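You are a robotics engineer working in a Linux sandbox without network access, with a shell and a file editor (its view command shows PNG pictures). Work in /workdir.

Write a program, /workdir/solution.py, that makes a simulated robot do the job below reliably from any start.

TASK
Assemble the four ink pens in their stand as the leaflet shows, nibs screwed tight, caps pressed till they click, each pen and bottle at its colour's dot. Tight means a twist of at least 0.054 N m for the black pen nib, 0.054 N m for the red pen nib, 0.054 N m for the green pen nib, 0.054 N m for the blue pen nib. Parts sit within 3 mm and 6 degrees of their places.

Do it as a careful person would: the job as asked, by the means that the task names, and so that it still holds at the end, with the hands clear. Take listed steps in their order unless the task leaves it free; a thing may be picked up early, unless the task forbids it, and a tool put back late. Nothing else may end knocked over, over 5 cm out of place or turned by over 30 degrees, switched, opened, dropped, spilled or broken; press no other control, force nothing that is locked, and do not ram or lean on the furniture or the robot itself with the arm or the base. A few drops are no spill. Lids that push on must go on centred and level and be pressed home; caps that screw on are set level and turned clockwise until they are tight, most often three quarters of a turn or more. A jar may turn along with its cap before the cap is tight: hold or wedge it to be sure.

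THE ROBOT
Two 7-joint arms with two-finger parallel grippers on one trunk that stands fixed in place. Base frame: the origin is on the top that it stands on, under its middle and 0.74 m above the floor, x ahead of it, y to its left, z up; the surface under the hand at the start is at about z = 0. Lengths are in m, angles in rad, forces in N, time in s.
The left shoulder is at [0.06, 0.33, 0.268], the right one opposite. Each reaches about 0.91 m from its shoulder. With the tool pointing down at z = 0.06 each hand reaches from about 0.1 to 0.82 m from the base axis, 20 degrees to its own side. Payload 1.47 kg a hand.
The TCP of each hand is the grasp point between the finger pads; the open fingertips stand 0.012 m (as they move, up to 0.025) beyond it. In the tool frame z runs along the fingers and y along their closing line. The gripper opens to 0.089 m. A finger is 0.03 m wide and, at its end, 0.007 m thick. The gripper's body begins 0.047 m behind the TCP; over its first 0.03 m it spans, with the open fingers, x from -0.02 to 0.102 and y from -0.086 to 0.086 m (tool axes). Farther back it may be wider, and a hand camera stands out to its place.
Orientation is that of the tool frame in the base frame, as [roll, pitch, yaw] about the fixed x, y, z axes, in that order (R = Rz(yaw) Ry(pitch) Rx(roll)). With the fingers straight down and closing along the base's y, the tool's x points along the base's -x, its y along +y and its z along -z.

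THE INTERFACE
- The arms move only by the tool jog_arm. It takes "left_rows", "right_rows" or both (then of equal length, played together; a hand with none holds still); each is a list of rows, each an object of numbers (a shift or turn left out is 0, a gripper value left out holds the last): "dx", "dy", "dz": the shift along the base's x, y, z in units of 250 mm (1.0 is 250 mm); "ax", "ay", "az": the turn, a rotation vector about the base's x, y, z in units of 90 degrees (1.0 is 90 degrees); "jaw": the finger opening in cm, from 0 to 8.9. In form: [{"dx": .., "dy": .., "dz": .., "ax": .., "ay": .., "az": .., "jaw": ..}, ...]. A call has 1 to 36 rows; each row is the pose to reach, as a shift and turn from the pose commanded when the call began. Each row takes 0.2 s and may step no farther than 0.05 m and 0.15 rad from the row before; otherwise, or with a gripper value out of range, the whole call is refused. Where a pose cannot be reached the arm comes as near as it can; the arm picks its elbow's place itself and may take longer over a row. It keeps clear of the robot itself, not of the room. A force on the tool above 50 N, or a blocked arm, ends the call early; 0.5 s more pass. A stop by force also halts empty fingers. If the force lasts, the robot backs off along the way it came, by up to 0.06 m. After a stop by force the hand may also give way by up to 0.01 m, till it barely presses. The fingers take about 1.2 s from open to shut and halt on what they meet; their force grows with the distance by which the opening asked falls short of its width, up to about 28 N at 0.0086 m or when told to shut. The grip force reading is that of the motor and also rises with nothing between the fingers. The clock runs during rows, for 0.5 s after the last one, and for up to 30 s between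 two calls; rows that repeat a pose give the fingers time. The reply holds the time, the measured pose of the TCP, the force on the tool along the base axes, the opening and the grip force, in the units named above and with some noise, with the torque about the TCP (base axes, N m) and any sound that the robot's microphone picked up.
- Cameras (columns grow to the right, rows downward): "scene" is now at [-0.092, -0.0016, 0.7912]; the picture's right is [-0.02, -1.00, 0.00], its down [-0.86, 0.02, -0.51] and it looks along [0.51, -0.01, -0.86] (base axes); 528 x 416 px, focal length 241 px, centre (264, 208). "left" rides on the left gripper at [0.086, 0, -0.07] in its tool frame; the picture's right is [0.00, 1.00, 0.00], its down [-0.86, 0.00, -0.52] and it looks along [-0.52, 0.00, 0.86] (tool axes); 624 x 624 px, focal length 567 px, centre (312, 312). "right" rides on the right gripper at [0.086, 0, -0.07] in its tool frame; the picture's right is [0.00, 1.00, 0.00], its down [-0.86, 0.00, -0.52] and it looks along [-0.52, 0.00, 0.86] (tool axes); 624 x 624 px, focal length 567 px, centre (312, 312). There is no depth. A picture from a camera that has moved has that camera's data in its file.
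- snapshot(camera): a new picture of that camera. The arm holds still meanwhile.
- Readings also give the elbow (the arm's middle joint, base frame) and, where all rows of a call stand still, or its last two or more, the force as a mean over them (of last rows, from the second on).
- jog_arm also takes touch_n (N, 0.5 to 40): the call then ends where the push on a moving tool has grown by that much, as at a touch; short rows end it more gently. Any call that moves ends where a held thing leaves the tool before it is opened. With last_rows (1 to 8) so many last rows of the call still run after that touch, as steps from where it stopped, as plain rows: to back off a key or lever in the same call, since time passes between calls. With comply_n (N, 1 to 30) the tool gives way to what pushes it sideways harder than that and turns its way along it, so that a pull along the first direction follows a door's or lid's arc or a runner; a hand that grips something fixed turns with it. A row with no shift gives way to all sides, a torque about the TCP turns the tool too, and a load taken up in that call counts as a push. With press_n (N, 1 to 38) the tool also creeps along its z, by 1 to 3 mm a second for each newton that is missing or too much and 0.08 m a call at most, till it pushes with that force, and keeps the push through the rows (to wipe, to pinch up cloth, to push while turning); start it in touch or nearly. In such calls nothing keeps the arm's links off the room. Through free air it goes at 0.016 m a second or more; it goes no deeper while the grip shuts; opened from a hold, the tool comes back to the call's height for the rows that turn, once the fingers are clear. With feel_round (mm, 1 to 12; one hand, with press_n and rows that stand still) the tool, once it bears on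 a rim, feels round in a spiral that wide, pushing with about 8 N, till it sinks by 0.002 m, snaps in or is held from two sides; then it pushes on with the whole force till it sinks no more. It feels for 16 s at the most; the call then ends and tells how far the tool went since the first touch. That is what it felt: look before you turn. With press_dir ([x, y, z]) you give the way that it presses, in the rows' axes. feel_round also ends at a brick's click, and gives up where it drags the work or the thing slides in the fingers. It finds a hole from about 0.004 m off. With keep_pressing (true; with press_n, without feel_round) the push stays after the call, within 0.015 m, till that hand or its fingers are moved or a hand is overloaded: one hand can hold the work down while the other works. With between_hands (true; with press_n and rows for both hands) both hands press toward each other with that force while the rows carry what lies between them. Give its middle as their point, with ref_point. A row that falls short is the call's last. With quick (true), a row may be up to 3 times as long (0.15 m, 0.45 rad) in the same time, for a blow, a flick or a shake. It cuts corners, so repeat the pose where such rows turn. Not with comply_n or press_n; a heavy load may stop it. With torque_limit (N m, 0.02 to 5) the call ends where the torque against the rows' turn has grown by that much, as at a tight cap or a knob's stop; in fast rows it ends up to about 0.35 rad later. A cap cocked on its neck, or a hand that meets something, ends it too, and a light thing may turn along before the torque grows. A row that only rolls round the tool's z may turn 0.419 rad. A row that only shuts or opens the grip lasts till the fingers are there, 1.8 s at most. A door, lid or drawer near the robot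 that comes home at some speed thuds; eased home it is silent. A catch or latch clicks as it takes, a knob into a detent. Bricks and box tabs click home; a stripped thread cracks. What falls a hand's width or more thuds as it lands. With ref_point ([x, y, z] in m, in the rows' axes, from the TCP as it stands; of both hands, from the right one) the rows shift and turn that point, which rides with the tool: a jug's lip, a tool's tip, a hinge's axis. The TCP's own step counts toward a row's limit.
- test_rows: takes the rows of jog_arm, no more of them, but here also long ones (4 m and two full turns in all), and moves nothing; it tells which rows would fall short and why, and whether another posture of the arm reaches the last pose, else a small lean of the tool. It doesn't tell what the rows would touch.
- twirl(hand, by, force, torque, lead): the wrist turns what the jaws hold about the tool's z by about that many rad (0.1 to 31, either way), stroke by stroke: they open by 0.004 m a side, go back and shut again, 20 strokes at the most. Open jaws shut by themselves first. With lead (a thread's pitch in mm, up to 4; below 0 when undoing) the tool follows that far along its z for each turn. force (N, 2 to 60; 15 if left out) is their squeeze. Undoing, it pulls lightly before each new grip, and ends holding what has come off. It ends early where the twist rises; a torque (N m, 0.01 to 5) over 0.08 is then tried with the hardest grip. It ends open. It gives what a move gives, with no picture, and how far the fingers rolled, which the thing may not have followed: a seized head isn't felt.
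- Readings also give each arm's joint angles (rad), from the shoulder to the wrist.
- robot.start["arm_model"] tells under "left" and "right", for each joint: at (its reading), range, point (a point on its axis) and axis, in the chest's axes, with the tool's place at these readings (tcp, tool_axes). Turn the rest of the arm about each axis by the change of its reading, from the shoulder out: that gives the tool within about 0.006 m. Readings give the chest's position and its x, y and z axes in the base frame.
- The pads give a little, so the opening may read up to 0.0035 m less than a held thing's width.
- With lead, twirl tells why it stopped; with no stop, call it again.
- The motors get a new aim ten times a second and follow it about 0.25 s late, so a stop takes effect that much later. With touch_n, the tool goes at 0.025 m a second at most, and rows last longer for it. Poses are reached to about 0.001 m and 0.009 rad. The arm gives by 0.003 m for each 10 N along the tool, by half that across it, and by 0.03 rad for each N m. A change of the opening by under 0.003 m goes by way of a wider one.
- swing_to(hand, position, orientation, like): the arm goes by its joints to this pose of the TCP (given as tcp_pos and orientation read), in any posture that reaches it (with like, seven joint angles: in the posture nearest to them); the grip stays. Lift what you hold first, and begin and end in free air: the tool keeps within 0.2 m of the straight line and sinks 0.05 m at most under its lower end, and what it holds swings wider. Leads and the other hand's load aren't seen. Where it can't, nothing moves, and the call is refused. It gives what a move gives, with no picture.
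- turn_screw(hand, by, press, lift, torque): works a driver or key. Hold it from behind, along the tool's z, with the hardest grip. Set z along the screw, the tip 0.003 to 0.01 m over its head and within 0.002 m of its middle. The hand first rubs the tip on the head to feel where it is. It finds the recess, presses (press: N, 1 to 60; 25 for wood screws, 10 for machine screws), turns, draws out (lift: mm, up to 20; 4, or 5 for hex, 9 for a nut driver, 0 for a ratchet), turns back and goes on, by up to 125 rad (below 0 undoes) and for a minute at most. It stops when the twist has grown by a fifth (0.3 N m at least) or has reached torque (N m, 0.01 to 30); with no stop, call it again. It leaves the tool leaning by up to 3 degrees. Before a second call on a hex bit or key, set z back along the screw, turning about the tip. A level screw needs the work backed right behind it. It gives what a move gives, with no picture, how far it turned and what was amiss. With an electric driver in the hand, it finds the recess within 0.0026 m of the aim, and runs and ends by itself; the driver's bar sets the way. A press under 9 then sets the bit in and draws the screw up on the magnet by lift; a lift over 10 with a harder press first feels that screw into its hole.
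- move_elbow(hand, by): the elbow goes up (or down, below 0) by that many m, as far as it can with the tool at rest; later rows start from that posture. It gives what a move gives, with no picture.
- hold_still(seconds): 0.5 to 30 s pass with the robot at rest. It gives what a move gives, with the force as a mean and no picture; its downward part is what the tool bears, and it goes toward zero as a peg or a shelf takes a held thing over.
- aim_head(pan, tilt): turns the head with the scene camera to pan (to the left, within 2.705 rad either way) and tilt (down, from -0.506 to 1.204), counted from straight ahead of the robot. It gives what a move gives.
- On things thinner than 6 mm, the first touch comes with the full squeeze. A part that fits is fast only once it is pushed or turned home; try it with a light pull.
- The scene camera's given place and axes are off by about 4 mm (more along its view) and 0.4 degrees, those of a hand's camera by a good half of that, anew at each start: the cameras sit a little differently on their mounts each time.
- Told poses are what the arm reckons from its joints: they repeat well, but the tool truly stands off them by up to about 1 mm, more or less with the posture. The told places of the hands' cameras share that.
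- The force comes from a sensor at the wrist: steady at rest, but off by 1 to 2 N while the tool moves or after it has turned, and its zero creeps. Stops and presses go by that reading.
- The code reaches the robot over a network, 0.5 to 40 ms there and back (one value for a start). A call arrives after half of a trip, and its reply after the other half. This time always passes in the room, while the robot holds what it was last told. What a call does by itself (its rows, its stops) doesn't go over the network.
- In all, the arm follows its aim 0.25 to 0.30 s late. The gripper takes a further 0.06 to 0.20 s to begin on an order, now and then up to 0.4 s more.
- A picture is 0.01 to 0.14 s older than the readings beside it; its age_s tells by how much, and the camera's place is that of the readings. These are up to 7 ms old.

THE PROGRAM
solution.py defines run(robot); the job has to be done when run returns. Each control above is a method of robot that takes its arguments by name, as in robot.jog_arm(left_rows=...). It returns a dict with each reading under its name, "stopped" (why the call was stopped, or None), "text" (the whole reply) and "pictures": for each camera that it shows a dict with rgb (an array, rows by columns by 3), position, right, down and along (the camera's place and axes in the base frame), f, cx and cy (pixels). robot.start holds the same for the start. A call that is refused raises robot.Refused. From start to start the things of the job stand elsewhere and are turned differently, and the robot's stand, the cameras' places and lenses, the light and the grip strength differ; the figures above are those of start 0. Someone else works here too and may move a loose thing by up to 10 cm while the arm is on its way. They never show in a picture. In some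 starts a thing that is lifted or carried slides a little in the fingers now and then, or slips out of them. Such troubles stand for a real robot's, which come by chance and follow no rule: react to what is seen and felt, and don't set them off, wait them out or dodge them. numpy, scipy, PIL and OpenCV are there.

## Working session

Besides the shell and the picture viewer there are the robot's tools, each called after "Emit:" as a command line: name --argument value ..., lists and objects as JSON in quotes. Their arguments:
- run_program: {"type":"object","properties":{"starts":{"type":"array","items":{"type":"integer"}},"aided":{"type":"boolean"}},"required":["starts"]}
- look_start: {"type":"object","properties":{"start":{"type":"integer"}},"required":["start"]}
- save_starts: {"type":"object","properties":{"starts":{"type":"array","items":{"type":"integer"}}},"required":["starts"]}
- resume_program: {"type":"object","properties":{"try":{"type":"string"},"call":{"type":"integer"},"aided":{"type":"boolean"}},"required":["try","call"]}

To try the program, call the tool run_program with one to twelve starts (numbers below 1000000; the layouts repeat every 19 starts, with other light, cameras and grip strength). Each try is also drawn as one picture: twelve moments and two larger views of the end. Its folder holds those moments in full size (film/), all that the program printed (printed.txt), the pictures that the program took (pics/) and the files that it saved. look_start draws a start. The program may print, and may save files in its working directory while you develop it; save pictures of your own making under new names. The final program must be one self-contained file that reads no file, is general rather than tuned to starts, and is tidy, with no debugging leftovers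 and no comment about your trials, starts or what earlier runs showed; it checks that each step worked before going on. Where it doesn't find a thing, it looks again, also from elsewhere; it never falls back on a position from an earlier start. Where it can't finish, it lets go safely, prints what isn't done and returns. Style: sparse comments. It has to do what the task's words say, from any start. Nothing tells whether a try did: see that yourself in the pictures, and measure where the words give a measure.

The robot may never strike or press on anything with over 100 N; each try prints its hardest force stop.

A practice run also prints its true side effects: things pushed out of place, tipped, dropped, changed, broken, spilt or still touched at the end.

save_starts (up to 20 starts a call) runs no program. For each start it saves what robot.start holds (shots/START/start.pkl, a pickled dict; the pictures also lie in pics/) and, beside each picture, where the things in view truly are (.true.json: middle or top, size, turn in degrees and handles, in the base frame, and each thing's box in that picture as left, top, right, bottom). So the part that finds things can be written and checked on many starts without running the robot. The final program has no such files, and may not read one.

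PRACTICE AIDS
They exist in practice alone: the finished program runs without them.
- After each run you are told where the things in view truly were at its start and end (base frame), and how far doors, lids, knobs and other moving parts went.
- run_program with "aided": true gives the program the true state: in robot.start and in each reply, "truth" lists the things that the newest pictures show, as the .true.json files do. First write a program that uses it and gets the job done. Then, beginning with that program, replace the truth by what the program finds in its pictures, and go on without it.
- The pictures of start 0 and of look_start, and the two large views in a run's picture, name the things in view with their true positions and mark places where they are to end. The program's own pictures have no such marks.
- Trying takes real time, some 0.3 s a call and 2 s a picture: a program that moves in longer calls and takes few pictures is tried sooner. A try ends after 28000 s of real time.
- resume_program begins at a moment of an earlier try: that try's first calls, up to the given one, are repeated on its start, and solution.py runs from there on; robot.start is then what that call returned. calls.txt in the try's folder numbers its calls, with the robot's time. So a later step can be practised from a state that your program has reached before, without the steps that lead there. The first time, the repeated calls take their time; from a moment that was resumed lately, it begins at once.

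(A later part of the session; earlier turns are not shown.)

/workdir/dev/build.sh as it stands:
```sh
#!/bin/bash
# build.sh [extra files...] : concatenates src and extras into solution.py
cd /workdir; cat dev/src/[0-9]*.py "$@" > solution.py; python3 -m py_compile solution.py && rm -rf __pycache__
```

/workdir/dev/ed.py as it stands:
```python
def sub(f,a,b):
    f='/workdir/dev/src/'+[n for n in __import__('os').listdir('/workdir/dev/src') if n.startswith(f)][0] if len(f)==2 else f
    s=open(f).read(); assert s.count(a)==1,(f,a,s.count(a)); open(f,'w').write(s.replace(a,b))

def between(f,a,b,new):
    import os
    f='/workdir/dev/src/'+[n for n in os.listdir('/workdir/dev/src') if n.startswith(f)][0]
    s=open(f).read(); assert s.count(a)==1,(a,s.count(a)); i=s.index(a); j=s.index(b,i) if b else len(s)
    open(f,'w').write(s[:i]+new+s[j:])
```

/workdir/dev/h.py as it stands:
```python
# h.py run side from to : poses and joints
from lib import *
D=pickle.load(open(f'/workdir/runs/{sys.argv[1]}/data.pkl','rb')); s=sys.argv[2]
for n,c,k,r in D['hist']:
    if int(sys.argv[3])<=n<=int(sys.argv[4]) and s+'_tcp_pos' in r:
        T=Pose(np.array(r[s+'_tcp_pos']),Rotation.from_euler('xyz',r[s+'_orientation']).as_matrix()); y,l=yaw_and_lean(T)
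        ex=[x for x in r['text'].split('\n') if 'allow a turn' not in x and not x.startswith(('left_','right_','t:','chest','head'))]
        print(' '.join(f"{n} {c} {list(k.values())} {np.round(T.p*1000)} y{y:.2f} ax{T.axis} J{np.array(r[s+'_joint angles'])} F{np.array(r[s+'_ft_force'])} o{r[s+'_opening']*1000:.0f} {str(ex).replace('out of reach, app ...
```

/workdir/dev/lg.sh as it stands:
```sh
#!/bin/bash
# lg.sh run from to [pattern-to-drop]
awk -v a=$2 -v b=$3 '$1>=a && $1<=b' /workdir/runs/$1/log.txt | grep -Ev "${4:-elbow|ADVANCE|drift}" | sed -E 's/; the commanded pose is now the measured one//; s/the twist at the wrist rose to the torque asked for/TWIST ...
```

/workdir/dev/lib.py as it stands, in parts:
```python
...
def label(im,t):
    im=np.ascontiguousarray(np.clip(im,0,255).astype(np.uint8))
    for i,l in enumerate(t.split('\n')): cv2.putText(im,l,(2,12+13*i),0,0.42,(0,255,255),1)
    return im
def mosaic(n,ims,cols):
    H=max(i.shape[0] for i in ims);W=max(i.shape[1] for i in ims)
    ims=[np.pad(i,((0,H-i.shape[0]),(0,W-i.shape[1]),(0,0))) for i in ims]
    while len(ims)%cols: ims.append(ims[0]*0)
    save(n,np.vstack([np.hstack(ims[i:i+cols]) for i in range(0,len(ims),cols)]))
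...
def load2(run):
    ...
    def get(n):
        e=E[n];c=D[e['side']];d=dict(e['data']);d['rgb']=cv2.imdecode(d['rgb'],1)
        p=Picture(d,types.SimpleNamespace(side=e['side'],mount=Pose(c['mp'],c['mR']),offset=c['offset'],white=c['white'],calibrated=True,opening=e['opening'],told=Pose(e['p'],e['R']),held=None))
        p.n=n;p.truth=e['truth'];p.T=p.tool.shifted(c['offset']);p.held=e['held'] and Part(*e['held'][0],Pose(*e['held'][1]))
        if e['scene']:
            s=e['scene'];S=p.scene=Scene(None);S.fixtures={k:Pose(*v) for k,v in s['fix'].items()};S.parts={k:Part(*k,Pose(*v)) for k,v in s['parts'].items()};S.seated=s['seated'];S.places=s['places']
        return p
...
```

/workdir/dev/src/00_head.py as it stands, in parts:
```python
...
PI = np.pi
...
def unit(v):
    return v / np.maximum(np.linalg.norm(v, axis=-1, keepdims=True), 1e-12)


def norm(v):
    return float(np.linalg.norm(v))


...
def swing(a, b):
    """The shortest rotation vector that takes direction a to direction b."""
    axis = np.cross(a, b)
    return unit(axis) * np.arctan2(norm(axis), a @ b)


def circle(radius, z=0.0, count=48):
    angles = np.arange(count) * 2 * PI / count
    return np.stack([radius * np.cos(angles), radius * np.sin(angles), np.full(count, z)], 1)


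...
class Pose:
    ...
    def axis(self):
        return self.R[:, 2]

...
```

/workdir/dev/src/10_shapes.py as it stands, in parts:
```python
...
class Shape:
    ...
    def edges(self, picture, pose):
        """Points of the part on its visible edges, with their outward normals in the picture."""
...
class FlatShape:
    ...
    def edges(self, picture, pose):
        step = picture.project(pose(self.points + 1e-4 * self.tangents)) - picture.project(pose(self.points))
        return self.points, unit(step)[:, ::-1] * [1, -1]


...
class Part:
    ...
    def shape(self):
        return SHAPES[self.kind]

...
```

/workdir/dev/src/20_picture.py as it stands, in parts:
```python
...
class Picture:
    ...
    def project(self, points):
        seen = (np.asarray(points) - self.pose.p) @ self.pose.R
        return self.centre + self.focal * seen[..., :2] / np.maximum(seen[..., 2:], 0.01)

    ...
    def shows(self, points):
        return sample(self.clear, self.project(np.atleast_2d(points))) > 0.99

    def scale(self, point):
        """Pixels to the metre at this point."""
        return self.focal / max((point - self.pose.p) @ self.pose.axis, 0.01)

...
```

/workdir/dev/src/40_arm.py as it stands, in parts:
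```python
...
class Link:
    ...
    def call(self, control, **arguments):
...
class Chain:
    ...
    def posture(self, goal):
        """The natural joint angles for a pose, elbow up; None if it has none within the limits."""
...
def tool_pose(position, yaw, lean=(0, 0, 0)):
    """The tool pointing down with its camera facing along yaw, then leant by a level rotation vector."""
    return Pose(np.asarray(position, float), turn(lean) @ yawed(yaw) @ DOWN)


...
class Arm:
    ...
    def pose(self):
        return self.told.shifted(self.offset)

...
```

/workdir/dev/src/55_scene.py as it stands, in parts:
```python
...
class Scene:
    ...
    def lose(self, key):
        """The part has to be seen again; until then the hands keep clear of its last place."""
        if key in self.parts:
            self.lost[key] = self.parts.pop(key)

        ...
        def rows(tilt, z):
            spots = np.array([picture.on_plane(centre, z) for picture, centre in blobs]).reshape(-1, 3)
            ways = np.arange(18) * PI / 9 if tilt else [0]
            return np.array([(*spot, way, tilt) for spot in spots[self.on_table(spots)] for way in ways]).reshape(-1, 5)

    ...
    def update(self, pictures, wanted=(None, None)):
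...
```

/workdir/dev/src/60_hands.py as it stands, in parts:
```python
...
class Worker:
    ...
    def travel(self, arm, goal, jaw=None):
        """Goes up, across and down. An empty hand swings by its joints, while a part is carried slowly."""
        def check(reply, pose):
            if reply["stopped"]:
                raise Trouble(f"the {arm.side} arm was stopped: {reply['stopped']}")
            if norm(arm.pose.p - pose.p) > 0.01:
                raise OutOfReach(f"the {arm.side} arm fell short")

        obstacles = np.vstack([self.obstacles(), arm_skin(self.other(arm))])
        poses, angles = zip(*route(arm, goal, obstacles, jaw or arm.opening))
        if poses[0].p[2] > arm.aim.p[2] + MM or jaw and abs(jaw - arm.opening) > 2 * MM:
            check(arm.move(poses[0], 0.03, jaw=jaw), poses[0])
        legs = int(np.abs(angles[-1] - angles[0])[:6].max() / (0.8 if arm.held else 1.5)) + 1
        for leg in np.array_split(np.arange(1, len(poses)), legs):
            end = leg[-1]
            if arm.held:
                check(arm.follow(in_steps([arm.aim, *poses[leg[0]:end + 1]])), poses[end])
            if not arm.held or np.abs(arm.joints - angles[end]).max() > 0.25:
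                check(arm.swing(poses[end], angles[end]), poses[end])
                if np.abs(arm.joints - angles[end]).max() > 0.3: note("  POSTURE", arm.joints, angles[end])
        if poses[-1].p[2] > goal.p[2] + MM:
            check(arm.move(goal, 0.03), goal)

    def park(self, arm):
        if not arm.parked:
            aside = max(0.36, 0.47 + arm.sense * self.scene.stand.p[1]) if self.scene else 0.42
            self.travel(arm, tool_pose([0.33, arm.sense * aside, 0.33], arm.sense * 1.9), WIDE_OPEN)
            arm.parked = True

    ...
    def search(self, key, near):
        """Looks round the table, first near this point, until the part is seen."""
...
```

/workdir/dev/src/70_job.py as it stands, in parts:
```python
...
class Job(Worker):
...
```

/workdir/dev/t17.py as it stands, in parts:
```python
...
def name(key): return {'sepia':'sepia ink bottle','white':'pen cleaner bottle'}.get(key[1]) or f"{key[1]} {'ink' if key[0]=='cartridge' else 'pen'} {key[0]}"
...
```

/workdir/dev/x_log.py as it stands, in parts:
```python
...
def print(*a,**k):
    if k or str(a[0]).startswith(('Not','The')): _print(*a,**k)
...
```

Emit:
run_program --starts '[10,14,5,4,13,16]' --aided true

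```text
start 10: the program ran to its end; ended at 1072 s after 725 calls; force stops 0; side effects: none; picture: runs/019_start10/film.png
truly, at the start (base frame, m): black pen barrel middle [0.323, 0.275, 0.048], turned -87.0 degrees; red pen barrel middle [0.375, 0.278, 0.048], turned -87.0 degrees; green pen barrel middle [0.219, 0.27, 0.048], turned -87.0 degrees; blue pen barrel middle [0.271, 0.272, 0.048], turned -87.0 degrees; sepia ink bottle middle [0.385, -0.301, 0.032], turned 2.0 degrees; pen cleaner bottle middle [0.403, 0.054, 0.032], turned -119.0 degrees; black pen nib middle [0.349, -0.308, 0.007], turned 150.0 degrees; red pen cap middle [0.288, -0.48, 0.01], turned 3.0 degrees; green pen cap middle [0.326, -0.51, 0.024], turned -32.0 degrees; blue pen cap middle [0.358, -0.438, 0.036], turned 13.0 degrees; leaflet middle [0.605, -0.162, 0.133], turned -85.0 degrees; barrel holder middle [0.299, 0.248, 0.013], turned -87.0 degrees; nib holder middle [0.311, -0.404, 0.011], turned -86.0 degrees
truly, at the end (base frame, m): black pen barrel middle [0.306, -0.002, 0.048], turned -150.0 degrees; red pen barrel middle [0.306, -0.054, 0.048], turned 150.0 degrees; green pen barrel middle [0.306, -0.106, 0.048], turned 150.0 degrees; blue pen barrel middle [0.306, -0.158, 0.048], turned 90.0 degrees; sepia ink bottle middle [0.306, 0.056, 0.038], turned 121.0 degrees; pen cleaner bottle middle [0.426, -0.156, 0.017], turned -98.0 degrees; black pen cap middle [0.194, -0.474, 0.01], turned -52.0 degrees; red pen cap middle [0.306, -0.054, 0.114], turned 150.0 degrees; green pen cap middle [0.326, -0.51, 0.024], turned -32.0 degrees; blue pen cap middle [0.306, -0.158, 0.114], turned 117.0 degrees; barrel holder middle [0.298, 0.248, 0.013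], turned -87.0 degrees; nib holder middle [0.311, -0.404, 0.011], turned -86.0 degrees
Not done: black nib, green nib, black cap, green cap, white bottle

start 14: the program ran to its end; ended at 1021 s after 714 calls; force stops 0; side effects: none; picture: runs/019_start14/film.png
truly, at the start (base frame, m): black pen barrel middle [0.285, 0.209, 0.048], turned -57.0 degrees; black ink cartridge middle [0.269, 0.137, 0.044], turned -57.0 degrees; red pen barrel middle [0.329, 0.237, 0.048], turned -57.0 degrees; green pen barrel middle [0.197, 0.153, 0.048], turned -57.0 degrees; green ink cartridge middle [0.357, 0.193, 0.044], turned -57.0 degrees; blue pen barrel middle [0.241, 0.181, 0.048], turned -57.0 degrees; blue ink cartridge middle [0.313, 0.165, 0.044], turned -57.0 degrees; sepia ink bottle middle [0.375, -0.266, 0.032], turned -172.0 degrees; pen cleaner bottle middle [0.457, -0.124, 0.032], turned 90.0 degrees; black pen nib middle [0.403, -0.369, 0.033], turned -90.0 degrees; red pen nib middle [0.351, -0.369, 0.033], turned -90.0 degrees; green pen nib middle [0.275, -0.314, 0.007], turned -12.0 degrees; green pen cap middle [0.348, -0.443, 0.036], turned 83.0 degrees; blue pen nib middle [0.239, -0.316, 0.021], turned 174.0 degrees; blue pen cap middle [0.45, -0.454, 0.024], turned 61.0 degrees; leaflet middle [0.624, -0.094, 0.133], turned -92.0 degrees
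truly, at the end (base frame, m): black pen barrel middle [0.306, -0.002, 0.048], turned -30.0 degrees; red pen barrel middle [0.306, -0.054, 0.048], turned 90.0 degrees; green pen barrel middle [0.306, -0.106, 0.048], turned -90.0 degrees; blue pen barrel middle [0.306, -0.158, 0.048], turned -90.0 degrees; sepia ink bottle middle [0.435, -0.254, 0.017], turned 86.0 degrees; pen cleaner bottle middle [0.306, -0.216, 0.038], turned -123.0 degrees; black pen cap middle [0.306, -0.002, 0.114], turned -72.0 degrees; red pen cap middle [0.306, -0.054, 0.114], turned 108.0 degrees; green pen cap middle [0.348, -0.443, 0.036], turned 83.0 degrees; blue pen cap middle [0.306, -0.158, 0.114], turned -173.0 degrees; nib holder middle [0.325, -0.395, 0.011], turned -90.0 degrees; barrel holder middle [0.277, 0.173, 0.013], turned -57.0 degrees
Not done: green nib, green cap, sepia bottle

start 5: the program ran to its end; ended at 831 s after 610 calls; force stops 0; side effects: none; picture: runs/019_start5/film.png
truly, at the start (base frame, m): black pen barrel middle [0.329, 0.322, 0.048], turned -69.0 degrees; black ink cartridge middle [0.299, 0.255, 0.044], turned -69.0 degrees; red pen barrel middle [0.378, 0.34, 0.048], turned -69.0 degrees; green pen barrel middle [0.232, 0.285, 0.048], turned -69.0 degrees; green ink cartridge middle [0.396, 0.291, 0.044], turned -69.0 degrees; blue pen barrel middle [0.281, 0.303, 0.048], turned -69.0 degrees; blue ink cartridge middle [0.348, 0.273, 0.044], turned -69.0 degrees; sepia ink bottle middle [0.373, -0.117, 0.032], turned -147.0 degrees; pen cleaner bottle middle [0.354, 0.143, 0.032], turned 150.0 degrees; black pen nib middle [0.451, -0.346, 0.021], turned -32.0 degrees; black pen cap middle [0.25, -0.342, 0.036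], turned 11.0 degrees; red pen nib middle [0.361, -0.256, 0.033], turned -8.0 degrees; red pen cap middle [0.3, -0.466, 0.024], turned 110.0 degrees; green pen nib middle [0.298, -0.305, 0.033], turned 94.0 degrees; green pen cap middle [0.334, -0.425, 0.024], turned 138.0 degrees; blue pen nib middle [0.211, -0.204, 0.008], turned 4.0 degrees
truly, at the end (base frame, m): black pen barrel middle [0.306, 0.048, 0.048], turned 150.0 degrees; red pen barrel middle [0.306, -0.004, 0.048], turned -150.0 degrees; green pen barrel middle [0.306, -0.056, 0.048], turned -90.0 degrees; blue pen barrel middle [0.306, -0.108, 0.048], turned -90.0 degrees; blue ink cartridge middle [0.306, -0.108, 0.066], turned 180.0 degrees; sepia ink bottle middle [0.307, 0.106, 0.038], turned -64.0 degrees; pen cleaner bottle middle [0.306, -0.166, 0.038], turned 34.0 degrees; black pen cap middle [0.306, 0.049, 0.114], turned 111.0 degrees; red pen cap middle [0.306, -0.004, 0.114], turned -17.0 degrees; green pen cap middle [0.306, -0.056, 0.114], turned -167.0 degrees; blue pen cap middle [0.444, -0.387, 0.024], turned -154.0 degrees; barrel holder middle [0.314, 0.288, 0.013], turned -69.0 degrees; nib holder middle [0.315, -0.299, 0.011], turned -93.0 degrees
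Not done: blue nib, blue cap

start 4: the program ran to its end; ended at 1414 s after 995 calls; force stops 0; side effects: none; picture: runs/019_start4/film.png
truly, at the start (base frame, m): black pen barrel middle [0.265, 0.253, 0.048], turned -119.0 degrees; red pen barrel middle [0.311, 0.228, 0.048], turned -119.0 degrees; green pen barrel middle [0.174, 0.303, 0.048], turned -119.0 degrees; blue pen barrel middle [0.22, 0.278, 0.048], turned -119.0 degrees; sepia ink bottle middle [0.294, -0.193, 0.032], turned -46.0 degrees; pen cleaner bottle middle [0.299, -0.031, 0.032], turned -94.0 degrees; black pen nib middle [0.37, -0.358, 0.021], turned -11.0 degrees; black pen cap middle [0.123, -0.483, 0.024], turned -179.0 degrees; red pen cap middle [0.199, -0.421, 0.036], turned -90.0 degrees; green pen cap middle [0.251, -0.467, 0.024], turned -74.0 degrees; blue pen cap middle [0.37, -0.452, 0.024], turned 63.0 degrees; leaflet middle [0.506, -0.109, 0.133], turned -97.0 degrees; nib holder middle [0.225, -0.395, 0.011], turned -90.0 degrees; barrel holder middle [0.23, 0.242, 0.013], turned -119.0 degrees
truly, at the end (base frame, m): black pen barrel middle [0.206, -0.002, 0.048], turned 149.0 degrees; red pen barrel middle [0.206, -0.054, 0.048], turned 30.0 degrees; green pen barrel middle [0.206, -0.106, 0.048], turned 150.0 degrees; blue pen barrel middle [0.206, -0.158, 0.048], turned -150.0 degrees; sepia ink bottle middle [0.29, -0.249, 0.017], turned 127.0 degrees; pen cleaner bottle middle [0.303, -0.189, 0.017], turned -87.0 degrees; black pen cap middle [0.15, -0.471, 0.01], turned 109.0 degrees; red pen cap middle [0.232, -0.423, 0.022], turned 151.0 degrees; green pen cap middle [0.206, -0.106, 0.114], turned 71.0 degrees; blue pen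 cap middle [0.37, -0.452, 0.024], turned 63.0 degrees; barrel holder middle [0.23, 0.242, 0.013], turned -119.0 degrees; nib holder middle [0.225, -0.395, 0.011], turned -90.0 degrees
Not done: blue nib, black cap, red cap, blue cap, sepia bottle, white bottle

start 13: the program ran to its end; ended at 1201 s after 847 calls; force stops 0; side effects: none; picture: runs/019_start13/film.png
truly, at the start (base frame, m): black pen barrel middle [0.413, 0.271, 0.048], turned -107.0 degrees; black ink cartridge middle [0.348, 0.237, 0.044], turned -107.0 degrees; red pen barrel middle [0.463, 0.256, 0.048], turned -107.0 degrees; red ink cartridge middle [0.298, 0.253, 0.044], turned -107.0 degrees; green pen barrel middle [0.314, 0.302, 0.048], turned -107.0 degrees; green ink cartridge middle [0.447, 0.206, 0.044], turned -107.0 degrees; blue pen barrel middle [0.363, 0.287, 0.048], turned -107.0 degrees; blue ink cartridge middle [0.397, 0.222, 0.044], turned -107.0 degrees; sepia ink bottle middle [0.457, -0.236, 0.032], turned -34.0 degrees; pen cleaner bottle middle [0.44, 0.004, 0.032], turned 145.0 degrees; black pen nib middle [0.466, -0.33, 0.021], turned -14.0 degrees; black pen cap middle [0.232, -0.433, 0.036], turned -178.0 degrees; red pen nib middle [0.312, -0.369, 0.033], turned 152.0 degrees; red pen cap middle [0.291, -0.475, 0.024], turned 91.0 degrees; green pen nib middle [0.29, -0.318, 0.021], turned -141.0 degrees; green pen cap middle [0.331, -0.47, 0.01], turned 2.0 degrees
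truly, at the end (base frame, m): black pen barrel middle [0.306, -0.002, 0.048], turned 90.0 degrees; red pen barrel middle [0.306, -0.054, 0.048], turned -90.0 degrees; red ink cartridge middle [0.346, 0.202, 0.004], turned -116.0 degrees; green pen barrel middle [0.306, -0.106, 0.048], turned 30.0 degrees; blue pen barrel middle [0.306, -0.158, 0.048], turned -150.0 degrees; sepia ink bottle middle [0.466, -0.079, 0.017], turned -30.0 degrees; pen cleaner bottle middle [0.306, -0.216, 0.038], turned -153.0 degrees; black pen cap middle [0.306, -0.002, 0.114], turned -42.0 degrees; red pen nib middle [0.312, -0.369, 0.033], turned 152.0 degrees; red pen cap middle [0.291, -0.475, 0.024], turned 91.0 degrees; green pen cap middle [0.306, -0.106, 0.114], turned -133.0 degrees; blue pen cap middle [0.306, -0.158, 0.114], turned -72.0 degrees; barrel holder middle [0.38, 0.254, 0.013], turned -107.0 degrees; nib holder middle [0.325, -0.395, 0.011], turned -90.0 degrees
Not done: red cartridge, red nib, red cap, sepia bottle

start 16: the program ran to its end; ended at 1260 s after 904 calls; force stops 0; side effects: none; picture: runs/019_start16/film.png
truly, at the start (base frame, m): black pen barrel middle [0.285, 0.405, 0.048], turned -78.0 degrees; red pen barrel middle [0.336, 0.415, 0.048], turned -78.0 degrees; green pen barrel middle [0.183, 0.383, 0.048], turned -78.0 degrees; blue pen barrel middle [0.234, 0.394, 0.048], turned -78.0 degrees; sepia ink bottle middle [0.35, -0.097, 0.032], turned -144.0 degrees; pen cleaner bottle middle [0.333, 0.152, 0.032], turned -96.0 degrees; black pen cap middle [0.157, -0.321, 0.024], turned -97.0 degrees; red pen cap middle [0.282, -0.358, 0.024], turned 166.0 degrees; green pen cap middle [0.301, -0.321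, 0.036], turned -90.0 degrees; blue pen nib middle [0.195, -0.299, 0.033], turned -93.0 degrees; blue pen cap middle [0.391, -0.397, 0.024], turned -71.0 degrees; leaflet middle [0.557, 0.079, 0.133], turned -102.0 degrees; barrel holder middle [0.265, 0.374, 0.013], turned -78.0 degrees; nib holder middle [0.275, -0.295, 0.011], turned -90.0 degrees
truly, at the end (base frame, m): black pen barrel middle [0.256, 0.098, 0.048], turned 90.0 degrees; red pen barrel middle [0.256, 0.046, 0.048], turned 150.0 degrees; green pen barrel middle [0.256, -0.006, 0.048], turned 150.0 degrees; blue pen barrel middle [0.256, -0.058, 0.048], turned 150.0 degrees; sepia ink bottle middle [0.256, 0.157, 0.038], turned -5.0 degrees; pen cleaner bottle middle [0.268, -0.081, 0.06], turned -178.0 degrees; black pen nib middle [0.256, 0.098, 0.11], turned -49.0 degrees; black pen cap middle [0.143, -0.352, 0.01], turned 32.0 degrees; red pen cap middle [0.256, 0.046, 0.114], turned -144.0 degrees; green pen cap middle [0.256, -0.006, 0.114], turned 48.0 degrees; blue pen cap middle [0.256, -0.058, 0.114], turned 111.0 degrees; barrel holder middle [0.265, 0.374, 0.013], turned -78.0 degrees; nib holder middle [0.275, -0.295, 0.011], turned -90.0 degrees
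Not done: black cap, white bottle
```

```bash
cd /workdir && cat > dev/tr.py <<'E'
import sys,re,glob
for f in sorted(glob.glob(f'/workdir/runs/{sys.argv[1]}*/log.txt')):
    print('==',f.split('/')[-2]); cur=None; out=[]
    for l in open(f):
        m=re.match(r' *(\d+) +[\d.]+ +(FORCED|TROUBLE|FAILED) \((\w+ \w+)\) ?(.*)',l)
        if 'Traceback' in l or 'POSTURE' in l or 'MOVED' in l: out.append('\n'+l.strip()[-200:]); cur=None
        if 'BARRED' in l: out.append(' B')
        if not m or 'stopped: forced' in l: continue
        if m[3]!=cur: out.append(f'\n{m[3]}:'); cur=m[3]
        w=m[4].replace('it ','').replace('the ','').replace('there is ','')[:22] if m[2]=='TROUBLE' else m[2][:4]
        out.append(f' {m[1]} {w};')
    print(''.join(out).strip())
E
python3 dev/tr.py 019
```

```text
== 019_start10
3    4.8   POSTURE [ 0.49 -0.04  0.36  1.62  0.28  1.78 -2.27] [ 0.91 -0.03 -0.06  1.62  0.26  1.78 -2.26]
barrel blue: 116 FORC;
cartridge red: 183 FORC;
nib black: 270 FORC; 292 hand met something on ; 315 had to be pushed clear; 330 no room to get at it; 343 no room to get at it; 356 no room to get at it; 357 FAIL;
nib green: 386 FORC; 410 had to be pushed clear; 431 hand met something on ; 454 had to be pushed clear; 477 had to be pushed clear; 506 does not go in as was ; 507 FAIL;
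cap red: 547 does not go in as was ;
618  915.7   POSTURE [ 0.63  0.03  0.37  2.19 -0.02  0.93 -0.56] [ 1.    0.03  0.    2.18 -0.    0.93 -0.57]
bottle white: 638 FORC; 724 is nowhere in sight; 724 FAIL;
== 019_start13
barrel black: 61 FORC;
barrel red: 117 FORC;
143  209.0   POSTURE [ 0.61  0.    0.39  2.17 -0.    0.97 -0.05] [ 1.    0.   -0.    2.17  0.    0.97 -0.05]
barrel green: 162 FORC;
cartridge red: 250 FORC; 273 had to be pushed clear; 292 is no longer where was; 310 is no longer where was; 332 had to be pushed clear; 351 is no longer where was; 352 FAIL;
cartridge green: 355 is no longer where was; 379 FORC;
cartridge blue: 447 FORC;
474  651.0   POSTURE [ 0.92  0.01  0.2   2.42 -1.73  0.96  1.59] [ 1.32  0.02 -0.21  2.42 -1.72  0.97  1.59]
476  656.0   POSTURE [ 0.99 -0.    0.3   2.57 -2.5   0.91  2.81] [ 1.62 -0.01 -0.33  2.58 -2.5   0.91  2.81]
nib blue: 531 no room to get at it; 543 no room to get at it; 565 FORC; 601 does not go in as was ;
cap black: 639 is no longer where was;
666  930.0   POSTURE [ 0.59  0.01  0.41  2.09 -0.14  1.25 -0.5 ] [ 0.97  0.01  0.03  2.09 -0.14  1.26 -0.5 ]
bottle sepia: 742 FORC; 826 is nowhere in sight; 826 FAIL;
== 019_start14
2    6.9   POSTURE [ 0.51 -0.04  0.33  1.62  0.27  1.78 -2.27] [ 0.91 -0.03 -0.06  1.62  0.26  1.78 -2.26]
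barrel red: 76 FORC;
104  157.9   POSTURE [ 1.25  0.04  0.26  2.36 -1.01  1.6  -0.65] [ 1.57  0.03 -0.06  2.36 -1.    1.6  -0.65]
barrel blue: 147 FORC;
cartridge black: 190 FORC; 209 is no longer where was;
cartridge blue: 296 does not go in as was ;
nib green: 387 FORC; 412 had to be pushed clear; 435 had to be pushed clear; 458 had to be pushed clear; 481 had to be pushed clear; 496 no room to get at it; 497 FAIL;
cap red: 548 FORC;
bottle sepia: 613 FORC; 693 is nowhere in sight; 693 FAIL;
== 019_start16
barrel black: 59 FORC;
132  193.0   POSTURE [ 0.97  0.05  0.3   2.1  -0.38  1.37 -0.67] [ 1.29  0.04 -0.03  2.11 -0.37  1.36 -0.68]
barrel blue: 149 FORC;
cartridge black: 195 FORC;
256  355.3   POSTURE [ 0.81 -0.01  0.31  2.11 -0.21  1.49 -0.39] [ 1.12 -0.   -0.    2.1  -0.21  1.5  -0.38]
nib black: 313 FORC;
nib red: 360 FORC; 394 does not go in as was ;
nib blue: 458 FORC; 480 hand met something on ; 503 had to be pushed clear; 526 had to be pushed clear; B
cap black: 572 FORC; 588 no room to get at it; 637 no room to get at it; 652 no room to get at it; 667 no room to get at it; 682 no room to get at it; 682 FAIL;
cap red: 694 FORC;
bottle white: 798 FORC; 825 is no longer where was; 844 is no longer where was; 863 is no longer where was; 882 is no longer where was; 901 is no longer where was; 902 FAIL;
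== 019_start4
2    5.9   POSTURE [ 0.55 -0.04  0.3   1.62  0.27  1.78 -2.27] [ 0.92 -0.03 -0.06  1.62  0.26  1.78 -2.26]
barrel green: 98 FORC;
133  189.9   POSTURE [ 0.05  0.01 -0.33  1.93  0.15  1.51  0.41] [-0.25  0.01 -0.03  1.93  0.15  1.51  0.42]
barrel green: 138 does not go in as was ;
166  243.9   POSTURE [-0.34  0.03  0.34  1.96  0.41  1.78 -0.99] [ 0.03  0.03 -0.03  1.96  0.41  1.79 -1.01] B
cartridge black: 208 FORC;
cartridge blue: 285 FORC; B B
nib blue: 401 FORC; 426 hand met something on ; 450 hand met something on ; 474 hand met something on ; 513 hand met something on ; 537 hand met something on ; 539 FAIL;
cap black: 556 FORC; 576 is no longer where was; 623 is no longer where was; 641 is no longer where was; 666 is no longer where was; 685 is no longer where was; 686 FAIL;
cap red: 695 FORC; 710 no room to get at it; 722 no room to get at it; 734 no room to get at it; 746 no room to get at it; 758 no room to get at it; 758 FAIL;
bottle sepia: 789 FORC;
880 1251.0   POSTURE [ 0.58 -1.49  0.02  2.44 -0.38  2.33  1.83] [ 0.04 -1.52  0.04  2.49 -0.36  2.13  1.33]
bottle sepia: 885 is nowhere in sight; 885 FAIL;
bottle white: 896 FORC; 993 is nowhere in sight; 993 FAIL;
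== 019_start5
barrel red: 82 FORC; 82 slipped out of fingers;
barrel blue: 124 FORC; 154 does not go in as was ; B
236  336.6   POSTURE [ 0.65  0.01  0.35  2.15 -0.    0.99 -0.56] [ 1.    0.    0.    2.16 -0.    0.98 -0.57]
nib black: 273 FORC;
nib green: 342 FORC; 342 slipped out of fingers;
nib blue: 365 FORC; 380 no room to get at it; 393 no room to get at it; 407 no room to get at it; 421 no room to get at it; 435 no room to get at it; 435 FAIL;
cap black: 444 FORC;
cap green: 509 FORC;
```

```bash
cd /workdir/dev && sed -i 's/if np.abs(arm.joints - angles\[end\]).max() > 0.3: note/if np.abs(arm.joints - angles[end])[[1, 3, 4, 5]].max() > 0.15: note/' src/60_hands.py && cat > sit.py <<'E'
# sit.py run:n:kind:colour ... : crop of the last picture before call n that shows the part best
from lib import *
from t17 import name
ims=[]
for a in sys.argv[1:]:
    run,n,kind,col=a.split(':'); D,E,get=load2(run.replace('_','_start')); best=None
    for m in [m for m in sorted(E) if m<=int(n)][-7:]:
        p=get(m); t=[t for t in p.truth if t['name']==name((kind,col))]
        if t:
            c=np.array(t[0]['centre']); d=norm(p.project(c)-p.centre)/300+norm(c-p.pose.p)*2-unit(p.pose.p-c)[2]
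            if best is None or d<best[0]: best=(d,p,c,t[0])
    if not best: print('none',a); continue
    _,p,c,t=best; u=p.project(c); k=150/(p.scale(c)*0.085)
    im=cv2.warpAffine(255*(p.image/255)**.8,np.array([[-k,0,150+k*u[0]],[0,-k,150+k*u[1]]]),(300,300),flags=cv2.INTER_CUBIC)
    ims.append(label(im,f"{run}:{p.n} {kind} t{t['tilt']}\n{np.round(c*1000)}"))
mosaic('a',ims,4)
E
python3 sit.py 019_10:290:nib:black 019_10:356:nib:black 019_10:402:nib:green 019_13:292:cartridge:red 019_14:402:nib:green 019_14:496:nib:green 019_16:476:nib:blue 019_16:588:cap:black 019_16:825:bottle:white 019_4:420:nib:blue 019_4:576:cap:black 019_4:710:cap:red 019_5:380:nib:blue 019_10:650:bottle:white 019_13:531:nib:blue 019_13:760:bottle:sepia
```

```text
none 019_13:531:nib:blue
```

View /workdir/pics/a.png

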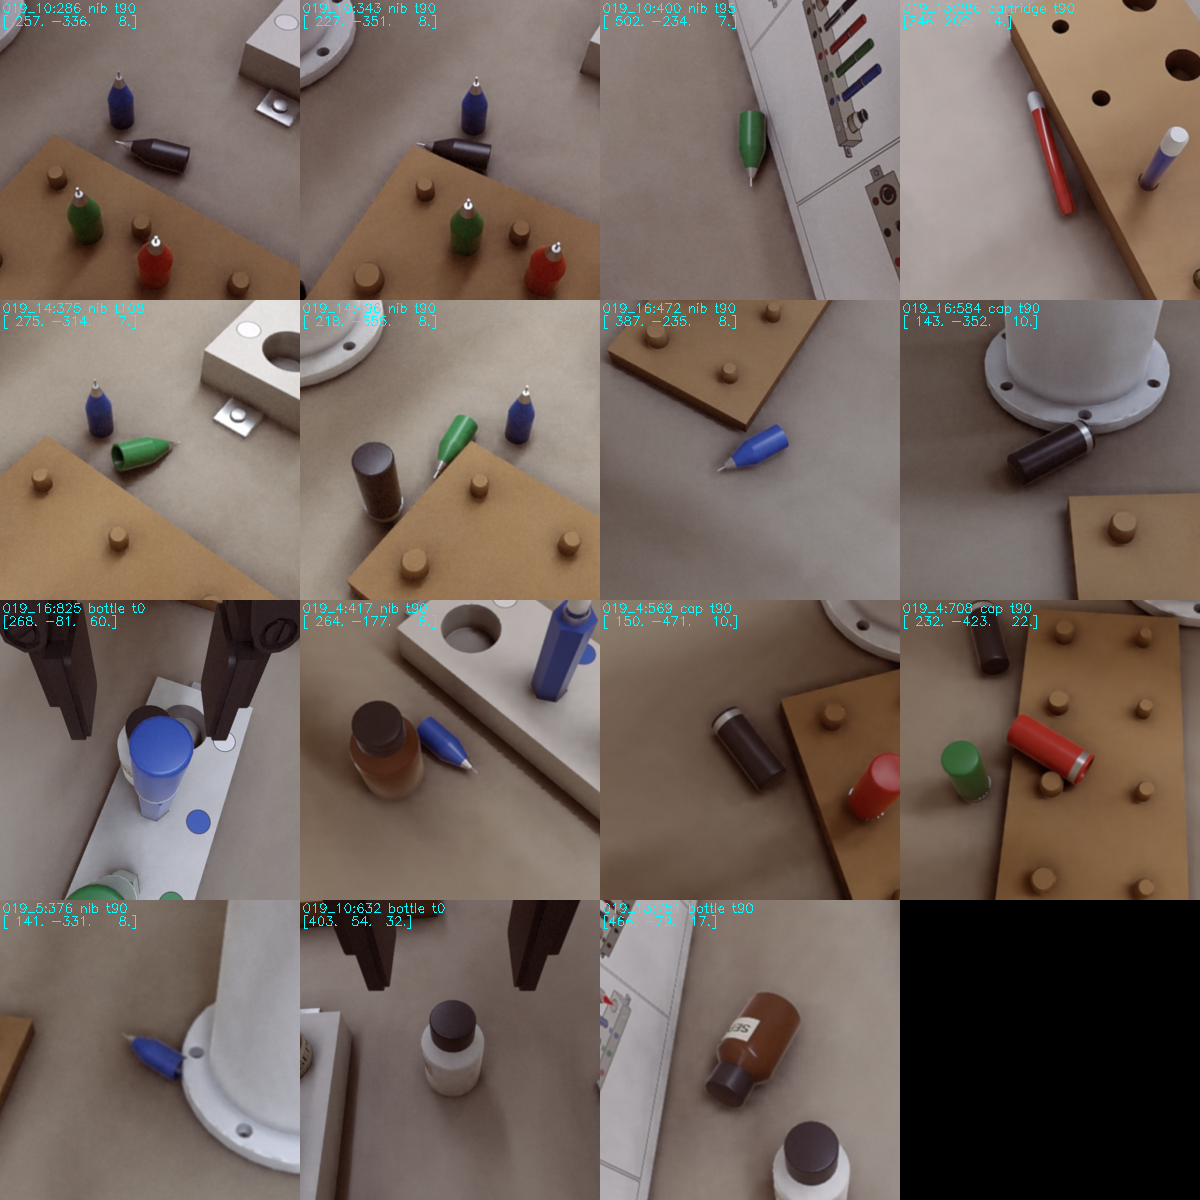

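```bash
cd /workdir && for r in runs/01[1245]_* runs/019_*; do echo -n "${r#runs/} lifts $(grep -c ' shut' $r/log.txt) slips: "; grep -A1 "left the tool" $r/log.txt | awk '/left the/{if(p)printf "%s ",p; p=$1} /FORCED/{p=""} END{print p}'; done; W=130 dev/lg.sh 019_start4 420 426 'elbow|ADVANCE|drift|spotted';  python3 dev/h.py 019_start4 right 425 426;  W=130 dev/lg.sh 019_start16 476 504 'elbow|ADVANCE|drift|spotted'; python3 dev/h.py 019_start16 right 480 480;  python3 dev/h.py 019_start16 right 501 503
```

```text
011_start1 lifts 12 slips: 
012_start0 lifts 19 slips: 70 70
012_start1 lifts 8 slips: 
012_start10 lifts 3 slips: 
012_start14 lifts 12 slips: 205 205
014_start16 lifts 0 slips: 
015_start0 lifts 23 slips: 
015_start10 lifts 23 slips: 
015_start14 lifts 17 slips: 
015_start16 lifts 16 slips: 
015_start4 lifts 16 slips: 
015_start8 lifts 8 slips: 
019_start10 lifts 20 slips: 
019_start13 lifts 23 slips: 
019_start14 lifts 22 slips: 
019_start16 lifts 26 slips: 
019_start4 lifts 21 slips: 
019_start5 lifts 22 slips: 
 424 585.9 confirm blue-nib@[ 263.8 -177.6 7.8] t90 [-0.01 0.12 -0.06] 0.87 1.00 0.83
 426 592.2 TROUBLE (nib blue) the hand met something on its way down
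425 jog_arm [] [ 330. -549. 330.] y-1.90 ax[ 0. 0. -1.] J[-0.7 -0.45 0.01 2.18 0.01 1.41 -1.93] F[ 0.1 -0.1 -0.3] o89 []
426 jog_arm [4] [ 330. -549. 330.] y-1.90 ax[ 0. 0. -1.] J[-0.7 -0.45 0.01 2.18 0.01 1.41 -1.93] F[ 0. -0.3 -0.3] o89 ["stopped in row 20 (left hand): the force on the tool changed by as much as was asked; the commanded pose now lies on the row's line, as far along as
 478 681.6 confirm blue-nib@[ 387.9 -234.6 7.4] t90 [ 0.08 0.04 -0.02] 0.87 1.00 1.00
 480 687.7 TROUBLE (nib blue) the hand met something on its way down
 495 705.8 FETCH blue-nib@[ 389.1 -234.2 7.3] t90 true [-0.05 0.18 0.7 ] 90 -118.00 -29.26
 495 705.8 nudge right [-19.01 28.63 0. ]
 499 712.5 confirm blue-nib@[ 389.1 -234.2 7.3] t90 [ 0.29 0.3 -0.06] 0.87 1.00 1.00
 503 721.6 TROUBLE (nib blue) it had to be pushed clear first
480 jog_arm [4] [ 359. -219. 31.] y-2.07 ax[-0. -0. -1.] J[ 0.38 -0.05 -0.02 2.79 -0. 0.4 -0.71] F[-0.2 0.3 0.3] o0 ["stopped in row 20 (right hand): the force on the tool changed by as much as was asked; the commanded pose now lies on the row's line, as far along a
501 jog_arm [4] [ 417. -250. 24.] y-2.08 ax[ 0. -0. -1.] J[ 0.24 0.1 -0.02 2.63 0. 0.41 -0.84] F[-0.3 0. 0.4] o0 []
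502 jog_arm [5] [ 398. -221. 24.] y-2.08 ax[ 0. -0. -1.] J[ 0.29 0.07 0.02 2.67 -0.01 0.4 -0.74] F[ 0. 0.3 -0.2] o0 []
503 jog_arm [] [ 402. -224. 24.] y-2.08 ax[ 0. -0. -1.] J[ 0.28 0.08 0.02 2.66 -0.01 0.4 -0.75] F[-0.3 0. -0.1] o0 []
```

```bash
cd /workdir
cat > dev/x_swing.py <<'E'


def note(*a): pass
np.set_printoptions(precision=2,suppress=True,linewidth=250)
def run(robot):
    job=Job(robot); arm=job.arms[1]; L=job.link
    job.park(job.arms[0]); f=open('sw.txt','w'); base=arm.chain.shoulder*[1,1,0]
    for yaw in (PI,PI/2,0.3):
      for tilt in (0.5,0.75,1.0,1.2):
        P=lambda r,z: tool_pose(base+[r,0,z],yaw,(0,tilt,0))
        g=P(.2,.3); j=arm.chain.posture(g)
        if j is None: print('none',yaw,tilt,file=f); continue
        try: arm.swing(g,j)
        except Trouble as e: print(e,file=f); continue
        o=[]
        for z in (0.03,0.07,0.11,0.15,0.2):
            rs=np.arange(.17,.04,-.004)
            t=L.call('test_rows',**arm.rows([P(.2,z)]+[P(r,z) for r in rs]))['text']
            m=re.search(r'row (\d+)',t)
            o.append(f"z{z}: {rs[int(m[1])-2]*1000:.0f} {'body' if 'meet' in t[m.start():m.start()+80] else 'lim'}" if m else 'ok')
            if z==0.03 and tilt==0.75 and yaw==PI: print(t[:400],file=f)
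        print(round(yaw,2),tilt,o,file=f)
    f.close()
E
dev/build.sh dev/x_swing.py
```

```text
(no output)
```

Emit:
run_program --starts '[0]' --aided true

```text
start 0: the program ran to its end; ended at 21 s after 73 calls; force stops 0; side effects: none; picture: runs/020_start0/film.png
truly, at the start (base frame, m): black pen barrel middle [0.33, 0.325, 0.048], turned -106.0 degrees; black ink cartridge middle [0.266, 0.29, 0.044], turned -106.0 degrees; red pen barrel middle [0.38, 0.31, 0.048], turned -106.0 degrees; red ink cartridge middle [0.216, 0.305, 0.044], turned -106.0 degrees; green pen barrel middle [0.231, 0.354, 0.048], turned -106.0 degrees; green ink cartridge middle [0.366, 0.26, 0.044], turned -106.0 degrees; blue pen barrel middle [0.281, 0.34, 0.048], turned -106.0 degrees; blue ink cartridge middle [0.316, 0.275, 0.044], turned -106.0 degrees; sepia ink bottle middle [0.355, -0.149, 0.032], turned 148.0 degrees; pen cleaner bottle middle [0.398, 0.048, 0.032], turned 14.0 degrees; black pen nib middle [0.505, -0.3, 0.033], turned -33.0 degrees; black pen cap middle [0.291, -0.314, 0.01], turned 82.0 degrees; red pen nib middle [0.449, -0.266, 0.033], turned -98.0 degrees; red pen cap middle [0.414, -0.35, 0.024], turned 29.0 degrees; green pen nib middle [0.364, -0.288, 0.033], turned -177.0 degrees; green pen cap middle [0.344, -0.398, 0.024], turned -158.0 degrees
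truly, at the end (base frame, m): black pen barrel middle [0.33, 0.325, 0.048], turned -106.0 degrees; black ink cartridge middle [0.266, 0.29, 0.044], turned -106.0 degrees; red pen barrel middle [0.38, 0.31, 0.048], turned -106.0 degrees; red ink cartridge middle [0.216, 0.305, 0.044], turned -106.0 degrees; green pen barrel middle [0.231, 0.354, 0.048], turned -106.0 degrees; green ink cartridge middle [0.366, 0.26, 0.044], turned -106.0 degrees; blue pen barrel middle [0.281, 0.34, 0.048], turned -106.0 degrees; blue ink cartridge middle [0.316, 0.275, 0.044], turned -106.0 degrees; sepia ink bottle middle [0.355, -0.149, 0.032], turned 148.0 degrees; pen cleaner bottle middle [0.398, 0.048, 0.032], turned 14.0 degrees; black pen cap middle [0.291, -0.314, 0.01], turned 82.0 degrees; red pen cap middle [0.414, -0.35, 0.024], turned 29.0 degrees; green pen cap middle [0.344, -0.398, 0.024], turned -158.0 degrees; blue pen nib middle [0.21, -0.224, 0.021], turned 157.0 degrees; blue pen cap middle [0.462, -0.358, 0.024], turned 86.0 degrees; nib holder middle [0.42, -0.288, 0.011], turned -98.0 degrees
```

```bash
cd /workdir && cat runs/020_start0/sw.txt; grep -h BARRED runs/019*/log.txt | cut -c1-200
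```

```text
3.14 0.5 ['z0.03: 78 body', 'z0.07: 82 body', 'z0.11: 74 body', 'z0.15: 74 body', 'z0.2: 66 body']
right hand would fall short: row 24, 25, 26, 27, 28, 29, 30, 31, 32, 33, 34 (row 24: the arm would meet the robot's body; short by 0.003 m and 0.0 rad; no clear posture reaches the last pose from here)
3.14 0.75 ['z0.03: 82 body', 'z0.07: 82 body', 'z0.11: 70 body', 'z0.15: 70 body', 'z0.2: 66 body']
3.14 1.0 ['z0.03: 82 body', 'z0.07: 82 body', 'z0.11: 70 body', 'z0.15: 70 body', 'z0.2: 62 body']
3.14 1.2 ['z0.03: 78 body', 'z0.07: 78 body', 'z0.11: 70 body', 'z0.15: 70 body', 'z0.2: 62 body']
1.57 0.5 ['z0.03: 134 lim', 'z0.07: 130 lim', 'z0.11: 122 lim', 'z0.15: 118 lim', 'z0.2: 110 lim']
1.57 0.75 ['z0.03: 126 lim', 'z0.07: 114 lim', 'z0.11: 114 lim', 'z0.15: 106 lim', 'z0.2: 102 lim']
1.57 1.0 ['z0.03: 118 lim', 'z0.07: 106 lim', 'z0.11: 106 lim', 'z0.15: 98 lim', 'z0.2: 94 lim']
1.57 1.2 ['z0.03: 110 lim', 'z0.07: 98 lim', 'z0.11: 98 lim', 'z0.15: 86 body', 'z0.2: 90 lim']
0.3 0.5 ['z0.03: 118 lim', 'z0.07: 114 lim', 'z0.11: 114 lim', 'z0.15: 110 lim', 'z0.2: 98 lim']
0.3 0.75 ['z0.03: 94 lim', 'z0.07: 94 lim', 'z0.11: 82 body', 'z0.15: 82 body', 'z0.2: 74 body']
0.3 1.0 ['z0.03: 90 lim', 'z0.07: 90 lim', 'z0.11: 78 body', 'z0.15: 74 body', 'z0.2: 66 body']
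0.3 1.2 ['z0.03: 90 lim', 'z0.07: 86 body', 'z0.11: 74 body', 'z0.15: 66 body', 'z0.2: 62 body']
 564  811.2   BARRED the right arm cannot get down there [ 173.37 -312.45  133.4 ] [-0.6  -0.31 -0.73]
 189  278.9   BARRED the left arm fell short [ 203.27 -161.63  124.11] [ 0.12  0.21 -0.97]
 390  539.0   BARRED the right arm cannot get down there [ 171.45 -353.08  133.63] [-0.68 -0.02 -0.73]
 392  541.2   BARRED the right arm cannot get down there [ 168.12 -353.16  134.03] [-0.48 -0.01 -0.88]
 163  232.8   BARRED swing_to was refused: it found no way there; nothing moved [ 95.99  29.86 143.85] [ 0.15  0.02 -0.99]
```

```bash
cd /workdir/dev && python3 - <<'E'
from ed import sub,between
sub('20','''    return {name: value.astype''','''    maps["glass"] = np.minimum(maps["white"] + maps["sepia"], 1)
    return {name: value.astype''')
sub('35','''        return [(patches["black"], "black", 1.0)]''','''        return [(patches["black"], "black", 0.7), (patches["ink"], "glass", 0.3)]''')
E
cat > t26.py <<'E'
# replays every search/examine triple of the given runs and compares with truth
from lib import *
from t17 import name
import lib,re
def groups(run):
    D,E,get=load2(run); ns=sorted(E); key=None; G=[]
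    adv=[(int(l.split()[0]),tuple(re.search(r'\((\w+) (\w+)\)',l).groups())) for l in open(glob.glob(f'/workdir/runs/{run}')[0]+'/log.txt') if 'ADVANCE' in l]
    cur=[]
    for n in ns:
        if n<=adv[0][0] or E[n]['opening']<0.08: cur=[]; continue
        if cur and E[cur[0]]['side']!=E[n]['side']: cur=[]
        cur.append(n)
        if len(cur)==3: G.append(([k for m,k in adv if m<cur[0]][-1],cur)); cur=[]
    return G,get
def judge(key,P):
    S=P[0].scene; S.lose(key); t0=time.time(); S.update(P,key); dt=time.time()-t0
    T=[t for p in P for t in p.truth if t['name']==name(key)]; f=S.parts.get(key)
    vis=T and sum(p.shows(T[0]['centre'])[0] for p in P)
    if not f: return ('MISS%d'%vis if vis else '-'),dt
    if not T or norm(f.middle-T[0]['centre'])>0.006: return 'FALSE',dt
    return ('ok' if abs(np.degrees(np.arccos(np.clip(f.pose.axis[2],-1,1)))-T[0]['tilt'])<10 else 'TILT'),dt
if __name__=='__main__':
  for run in sys.argv[2:]:
    G,get=groups(run); seen={}
    for key,ns in G:
        if sys.argv[1] in (key[0],'all') and len(seen.setdefault(key,[]))<3: r,dt=judge(key,[get(n) for n in ns]); seen[key].append(f'{r}'+(f'@{ns[0]}' if r not in('ok','-') else '')+(f'({dt:.0f}s)' if dt>8 else ''))
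    print(run,'; '.join(f"{k[1][:3]}-{k[0][:3]} {' '.join(v)}" for k,v in seen.items()))
E
(python3 t26.py all 019_start{4,10,13} > /tmp/a.txt &  python3 t26.py all 019_start{5,14,16} > /tmp/b.txt; wait); cat /tmp/a.txt /tmp/b.txt
```

```text
019_start4 gre-bar ok ok ok; bla-car ok ok; blu-car ok ok; blu-nib ok ok ok; bla-cap ok ok ok; red-cap ok ok ok; sep-bot ok ok ok; whi-bot ok ok ok
019_start10 blu-bar ok ok; red-car ok ok; bla-nib ok ok ok; gre-nib ok ok ok; red-cap ok ok ok; whi-bot ok ok ok
019_start13 bla-bar ok ok; red-bar ok ok; gre-bar ok ok; red-car ok ok ok; gre-car ok ok ok; blu-car ok ok ok; blu-nib FALSE@527 FALSE@533 FALSE@539; bla-cap ok ok; gre-cap ok; sep-bot ok ok ok
019_start5 blu-bar ok ok ok; bla-nib ok ok; gre-nib MISS2@348; blu-nib ok ok ok; bla-cap ok ok; gre-cap ok ok; sep-bot ok ok
019_start14 red-bar ok ok; blu-bar ok ok; bla-car ok FALSE@201 ok; blu-car ok ok ok; gre-nib ok ok ok; red-cap ok FALSE@559; sep-bot ok MISS3@624 ok
019_start16 bla-bar ok ok; blu-bar ok ok; bla-car ok ok; red-car ok ok; bla-nib ok ok; red-nib ok ok ok; blu-nib ok ok ok; bla-cap FALSE@577 FALSE@584 ok; red-cap ok ok; whi-bot ok MISS3@812 ok
```

```bash
cd /workdir/dev && cat > t27.py <<'E'
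from t26 import *
import lib
ims=[]
for a in sys.argv[1:]:
    run,n=a.split(':'); G,get=groups(run.replace('_','_start')); key,ns=[g for g in G if g[1][0]==int(n)][0]; P=[get(n) for n in ns]
    log=[]; lib.note=lambda *a: log.append(a)
    r=judge(key,P); S=P[0].scene; f=S.parts.get(key); T=[t for p in P for t in p.truth if t['name']==name(key)]
    print(a,key,r[0],'found',f and (f.middle*1000,f.pose.axis),'true',T and (T[0]['centre'],T[0]['tilt']),[(np.round(l[2],2),round(l[3],2)) for l in log if l[1].key==key])
    c=f.middle if f else np.array(T[0]['centre'])
    for p in P:
        u=p.project(c); k=100/(p.scale(c)*0.06); M=np.array([[-k,0,100+k*u[0]],[0,-k,100+k*u[1]]])
        im=cv2.warpAffine((255*(p.image/255)**.8).astype(np.uint8),M,(200,200),flags=cv2.INTER_CUBIC)
        if f:
            for q in p.project(f.pose(f.shape.edges(p,f.pose)[0])): cv2.circle(im,tuple(np.round(M@[*q,1]*16).astype(int)),6,(255,255,0),-1,cv2.LINE_AA,4)
        ims.append(label(im,a))
mosaic('a',ims,6)
E
python3 t27.py 019_13:527 019_13:533 019_5:348 019_14:201 019_14:559 019_14:624 019_16:577 019_16:584 019_16:812
```

```text
019_13:527 ('nib', 'blue') FALSE found (array([ 211.38, -326.83,    7.58]), array([-0.47,  0.88,  0.  ])) true [] [(array([0.84, 2.5 ]), np.float64(0.92))]
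019_13:533 ('nib', 'blue') FALSE found (array([ 211.67, -327.47,    7.38]), array([-0.46,  0.89, -0.  ])) true [] [(array([0.81, 2.87]), np.float64(0.88))]
019_5:348 ('nib', 'green') MISS2 found None true ([0.306, -0.056, 0.11], 0) []
019_14:201 ('cartridge', 'black') FALSE found (array([297.67, 121.89,  26.35]), array([ 0.84,  0.54, -0.  ])) true ([0.269, 0.137, 0.044], 0) [(array([0.33, 1.95]), np.float64(0.55))]
019_14:559 ('cap', 'red') FALSE found (array([324.77, -80.26,   7.7 ]), array([-0.03, -0.19,  0.98])) true ([0.316, -0.075, 0.052], 0) [(array([0.73, 0.45]), np.float64(0.67))]
019_14:624 ('bottle', 'sepia') MISS3 found None true ([0.435, -0.254, 0.017], 90) []
019_16:577 ('cap', 'black') FALSE found (array([ 146.51, -359.1 ,    6.86]), array([-0.65,  0.75, -0.09])) true ([0.143, -0.352, 0.01], 90) [(array([0.35, 3.  ]), np.float64(0.55))]
019_16:584 ('cap', 'black') FALSE found (array([ 141.55, -354.85,    4.78]), array([ 0.61, -0.79,  0.11])) true ([0.143, -0.352, 0.01], 90) [(array([0.33, 2.78]), np.float64(0.56))]
019_16:812 ('bottle', 'white') MISS3 found None true ([0.268, -0.081, 0.06], 0) []
```

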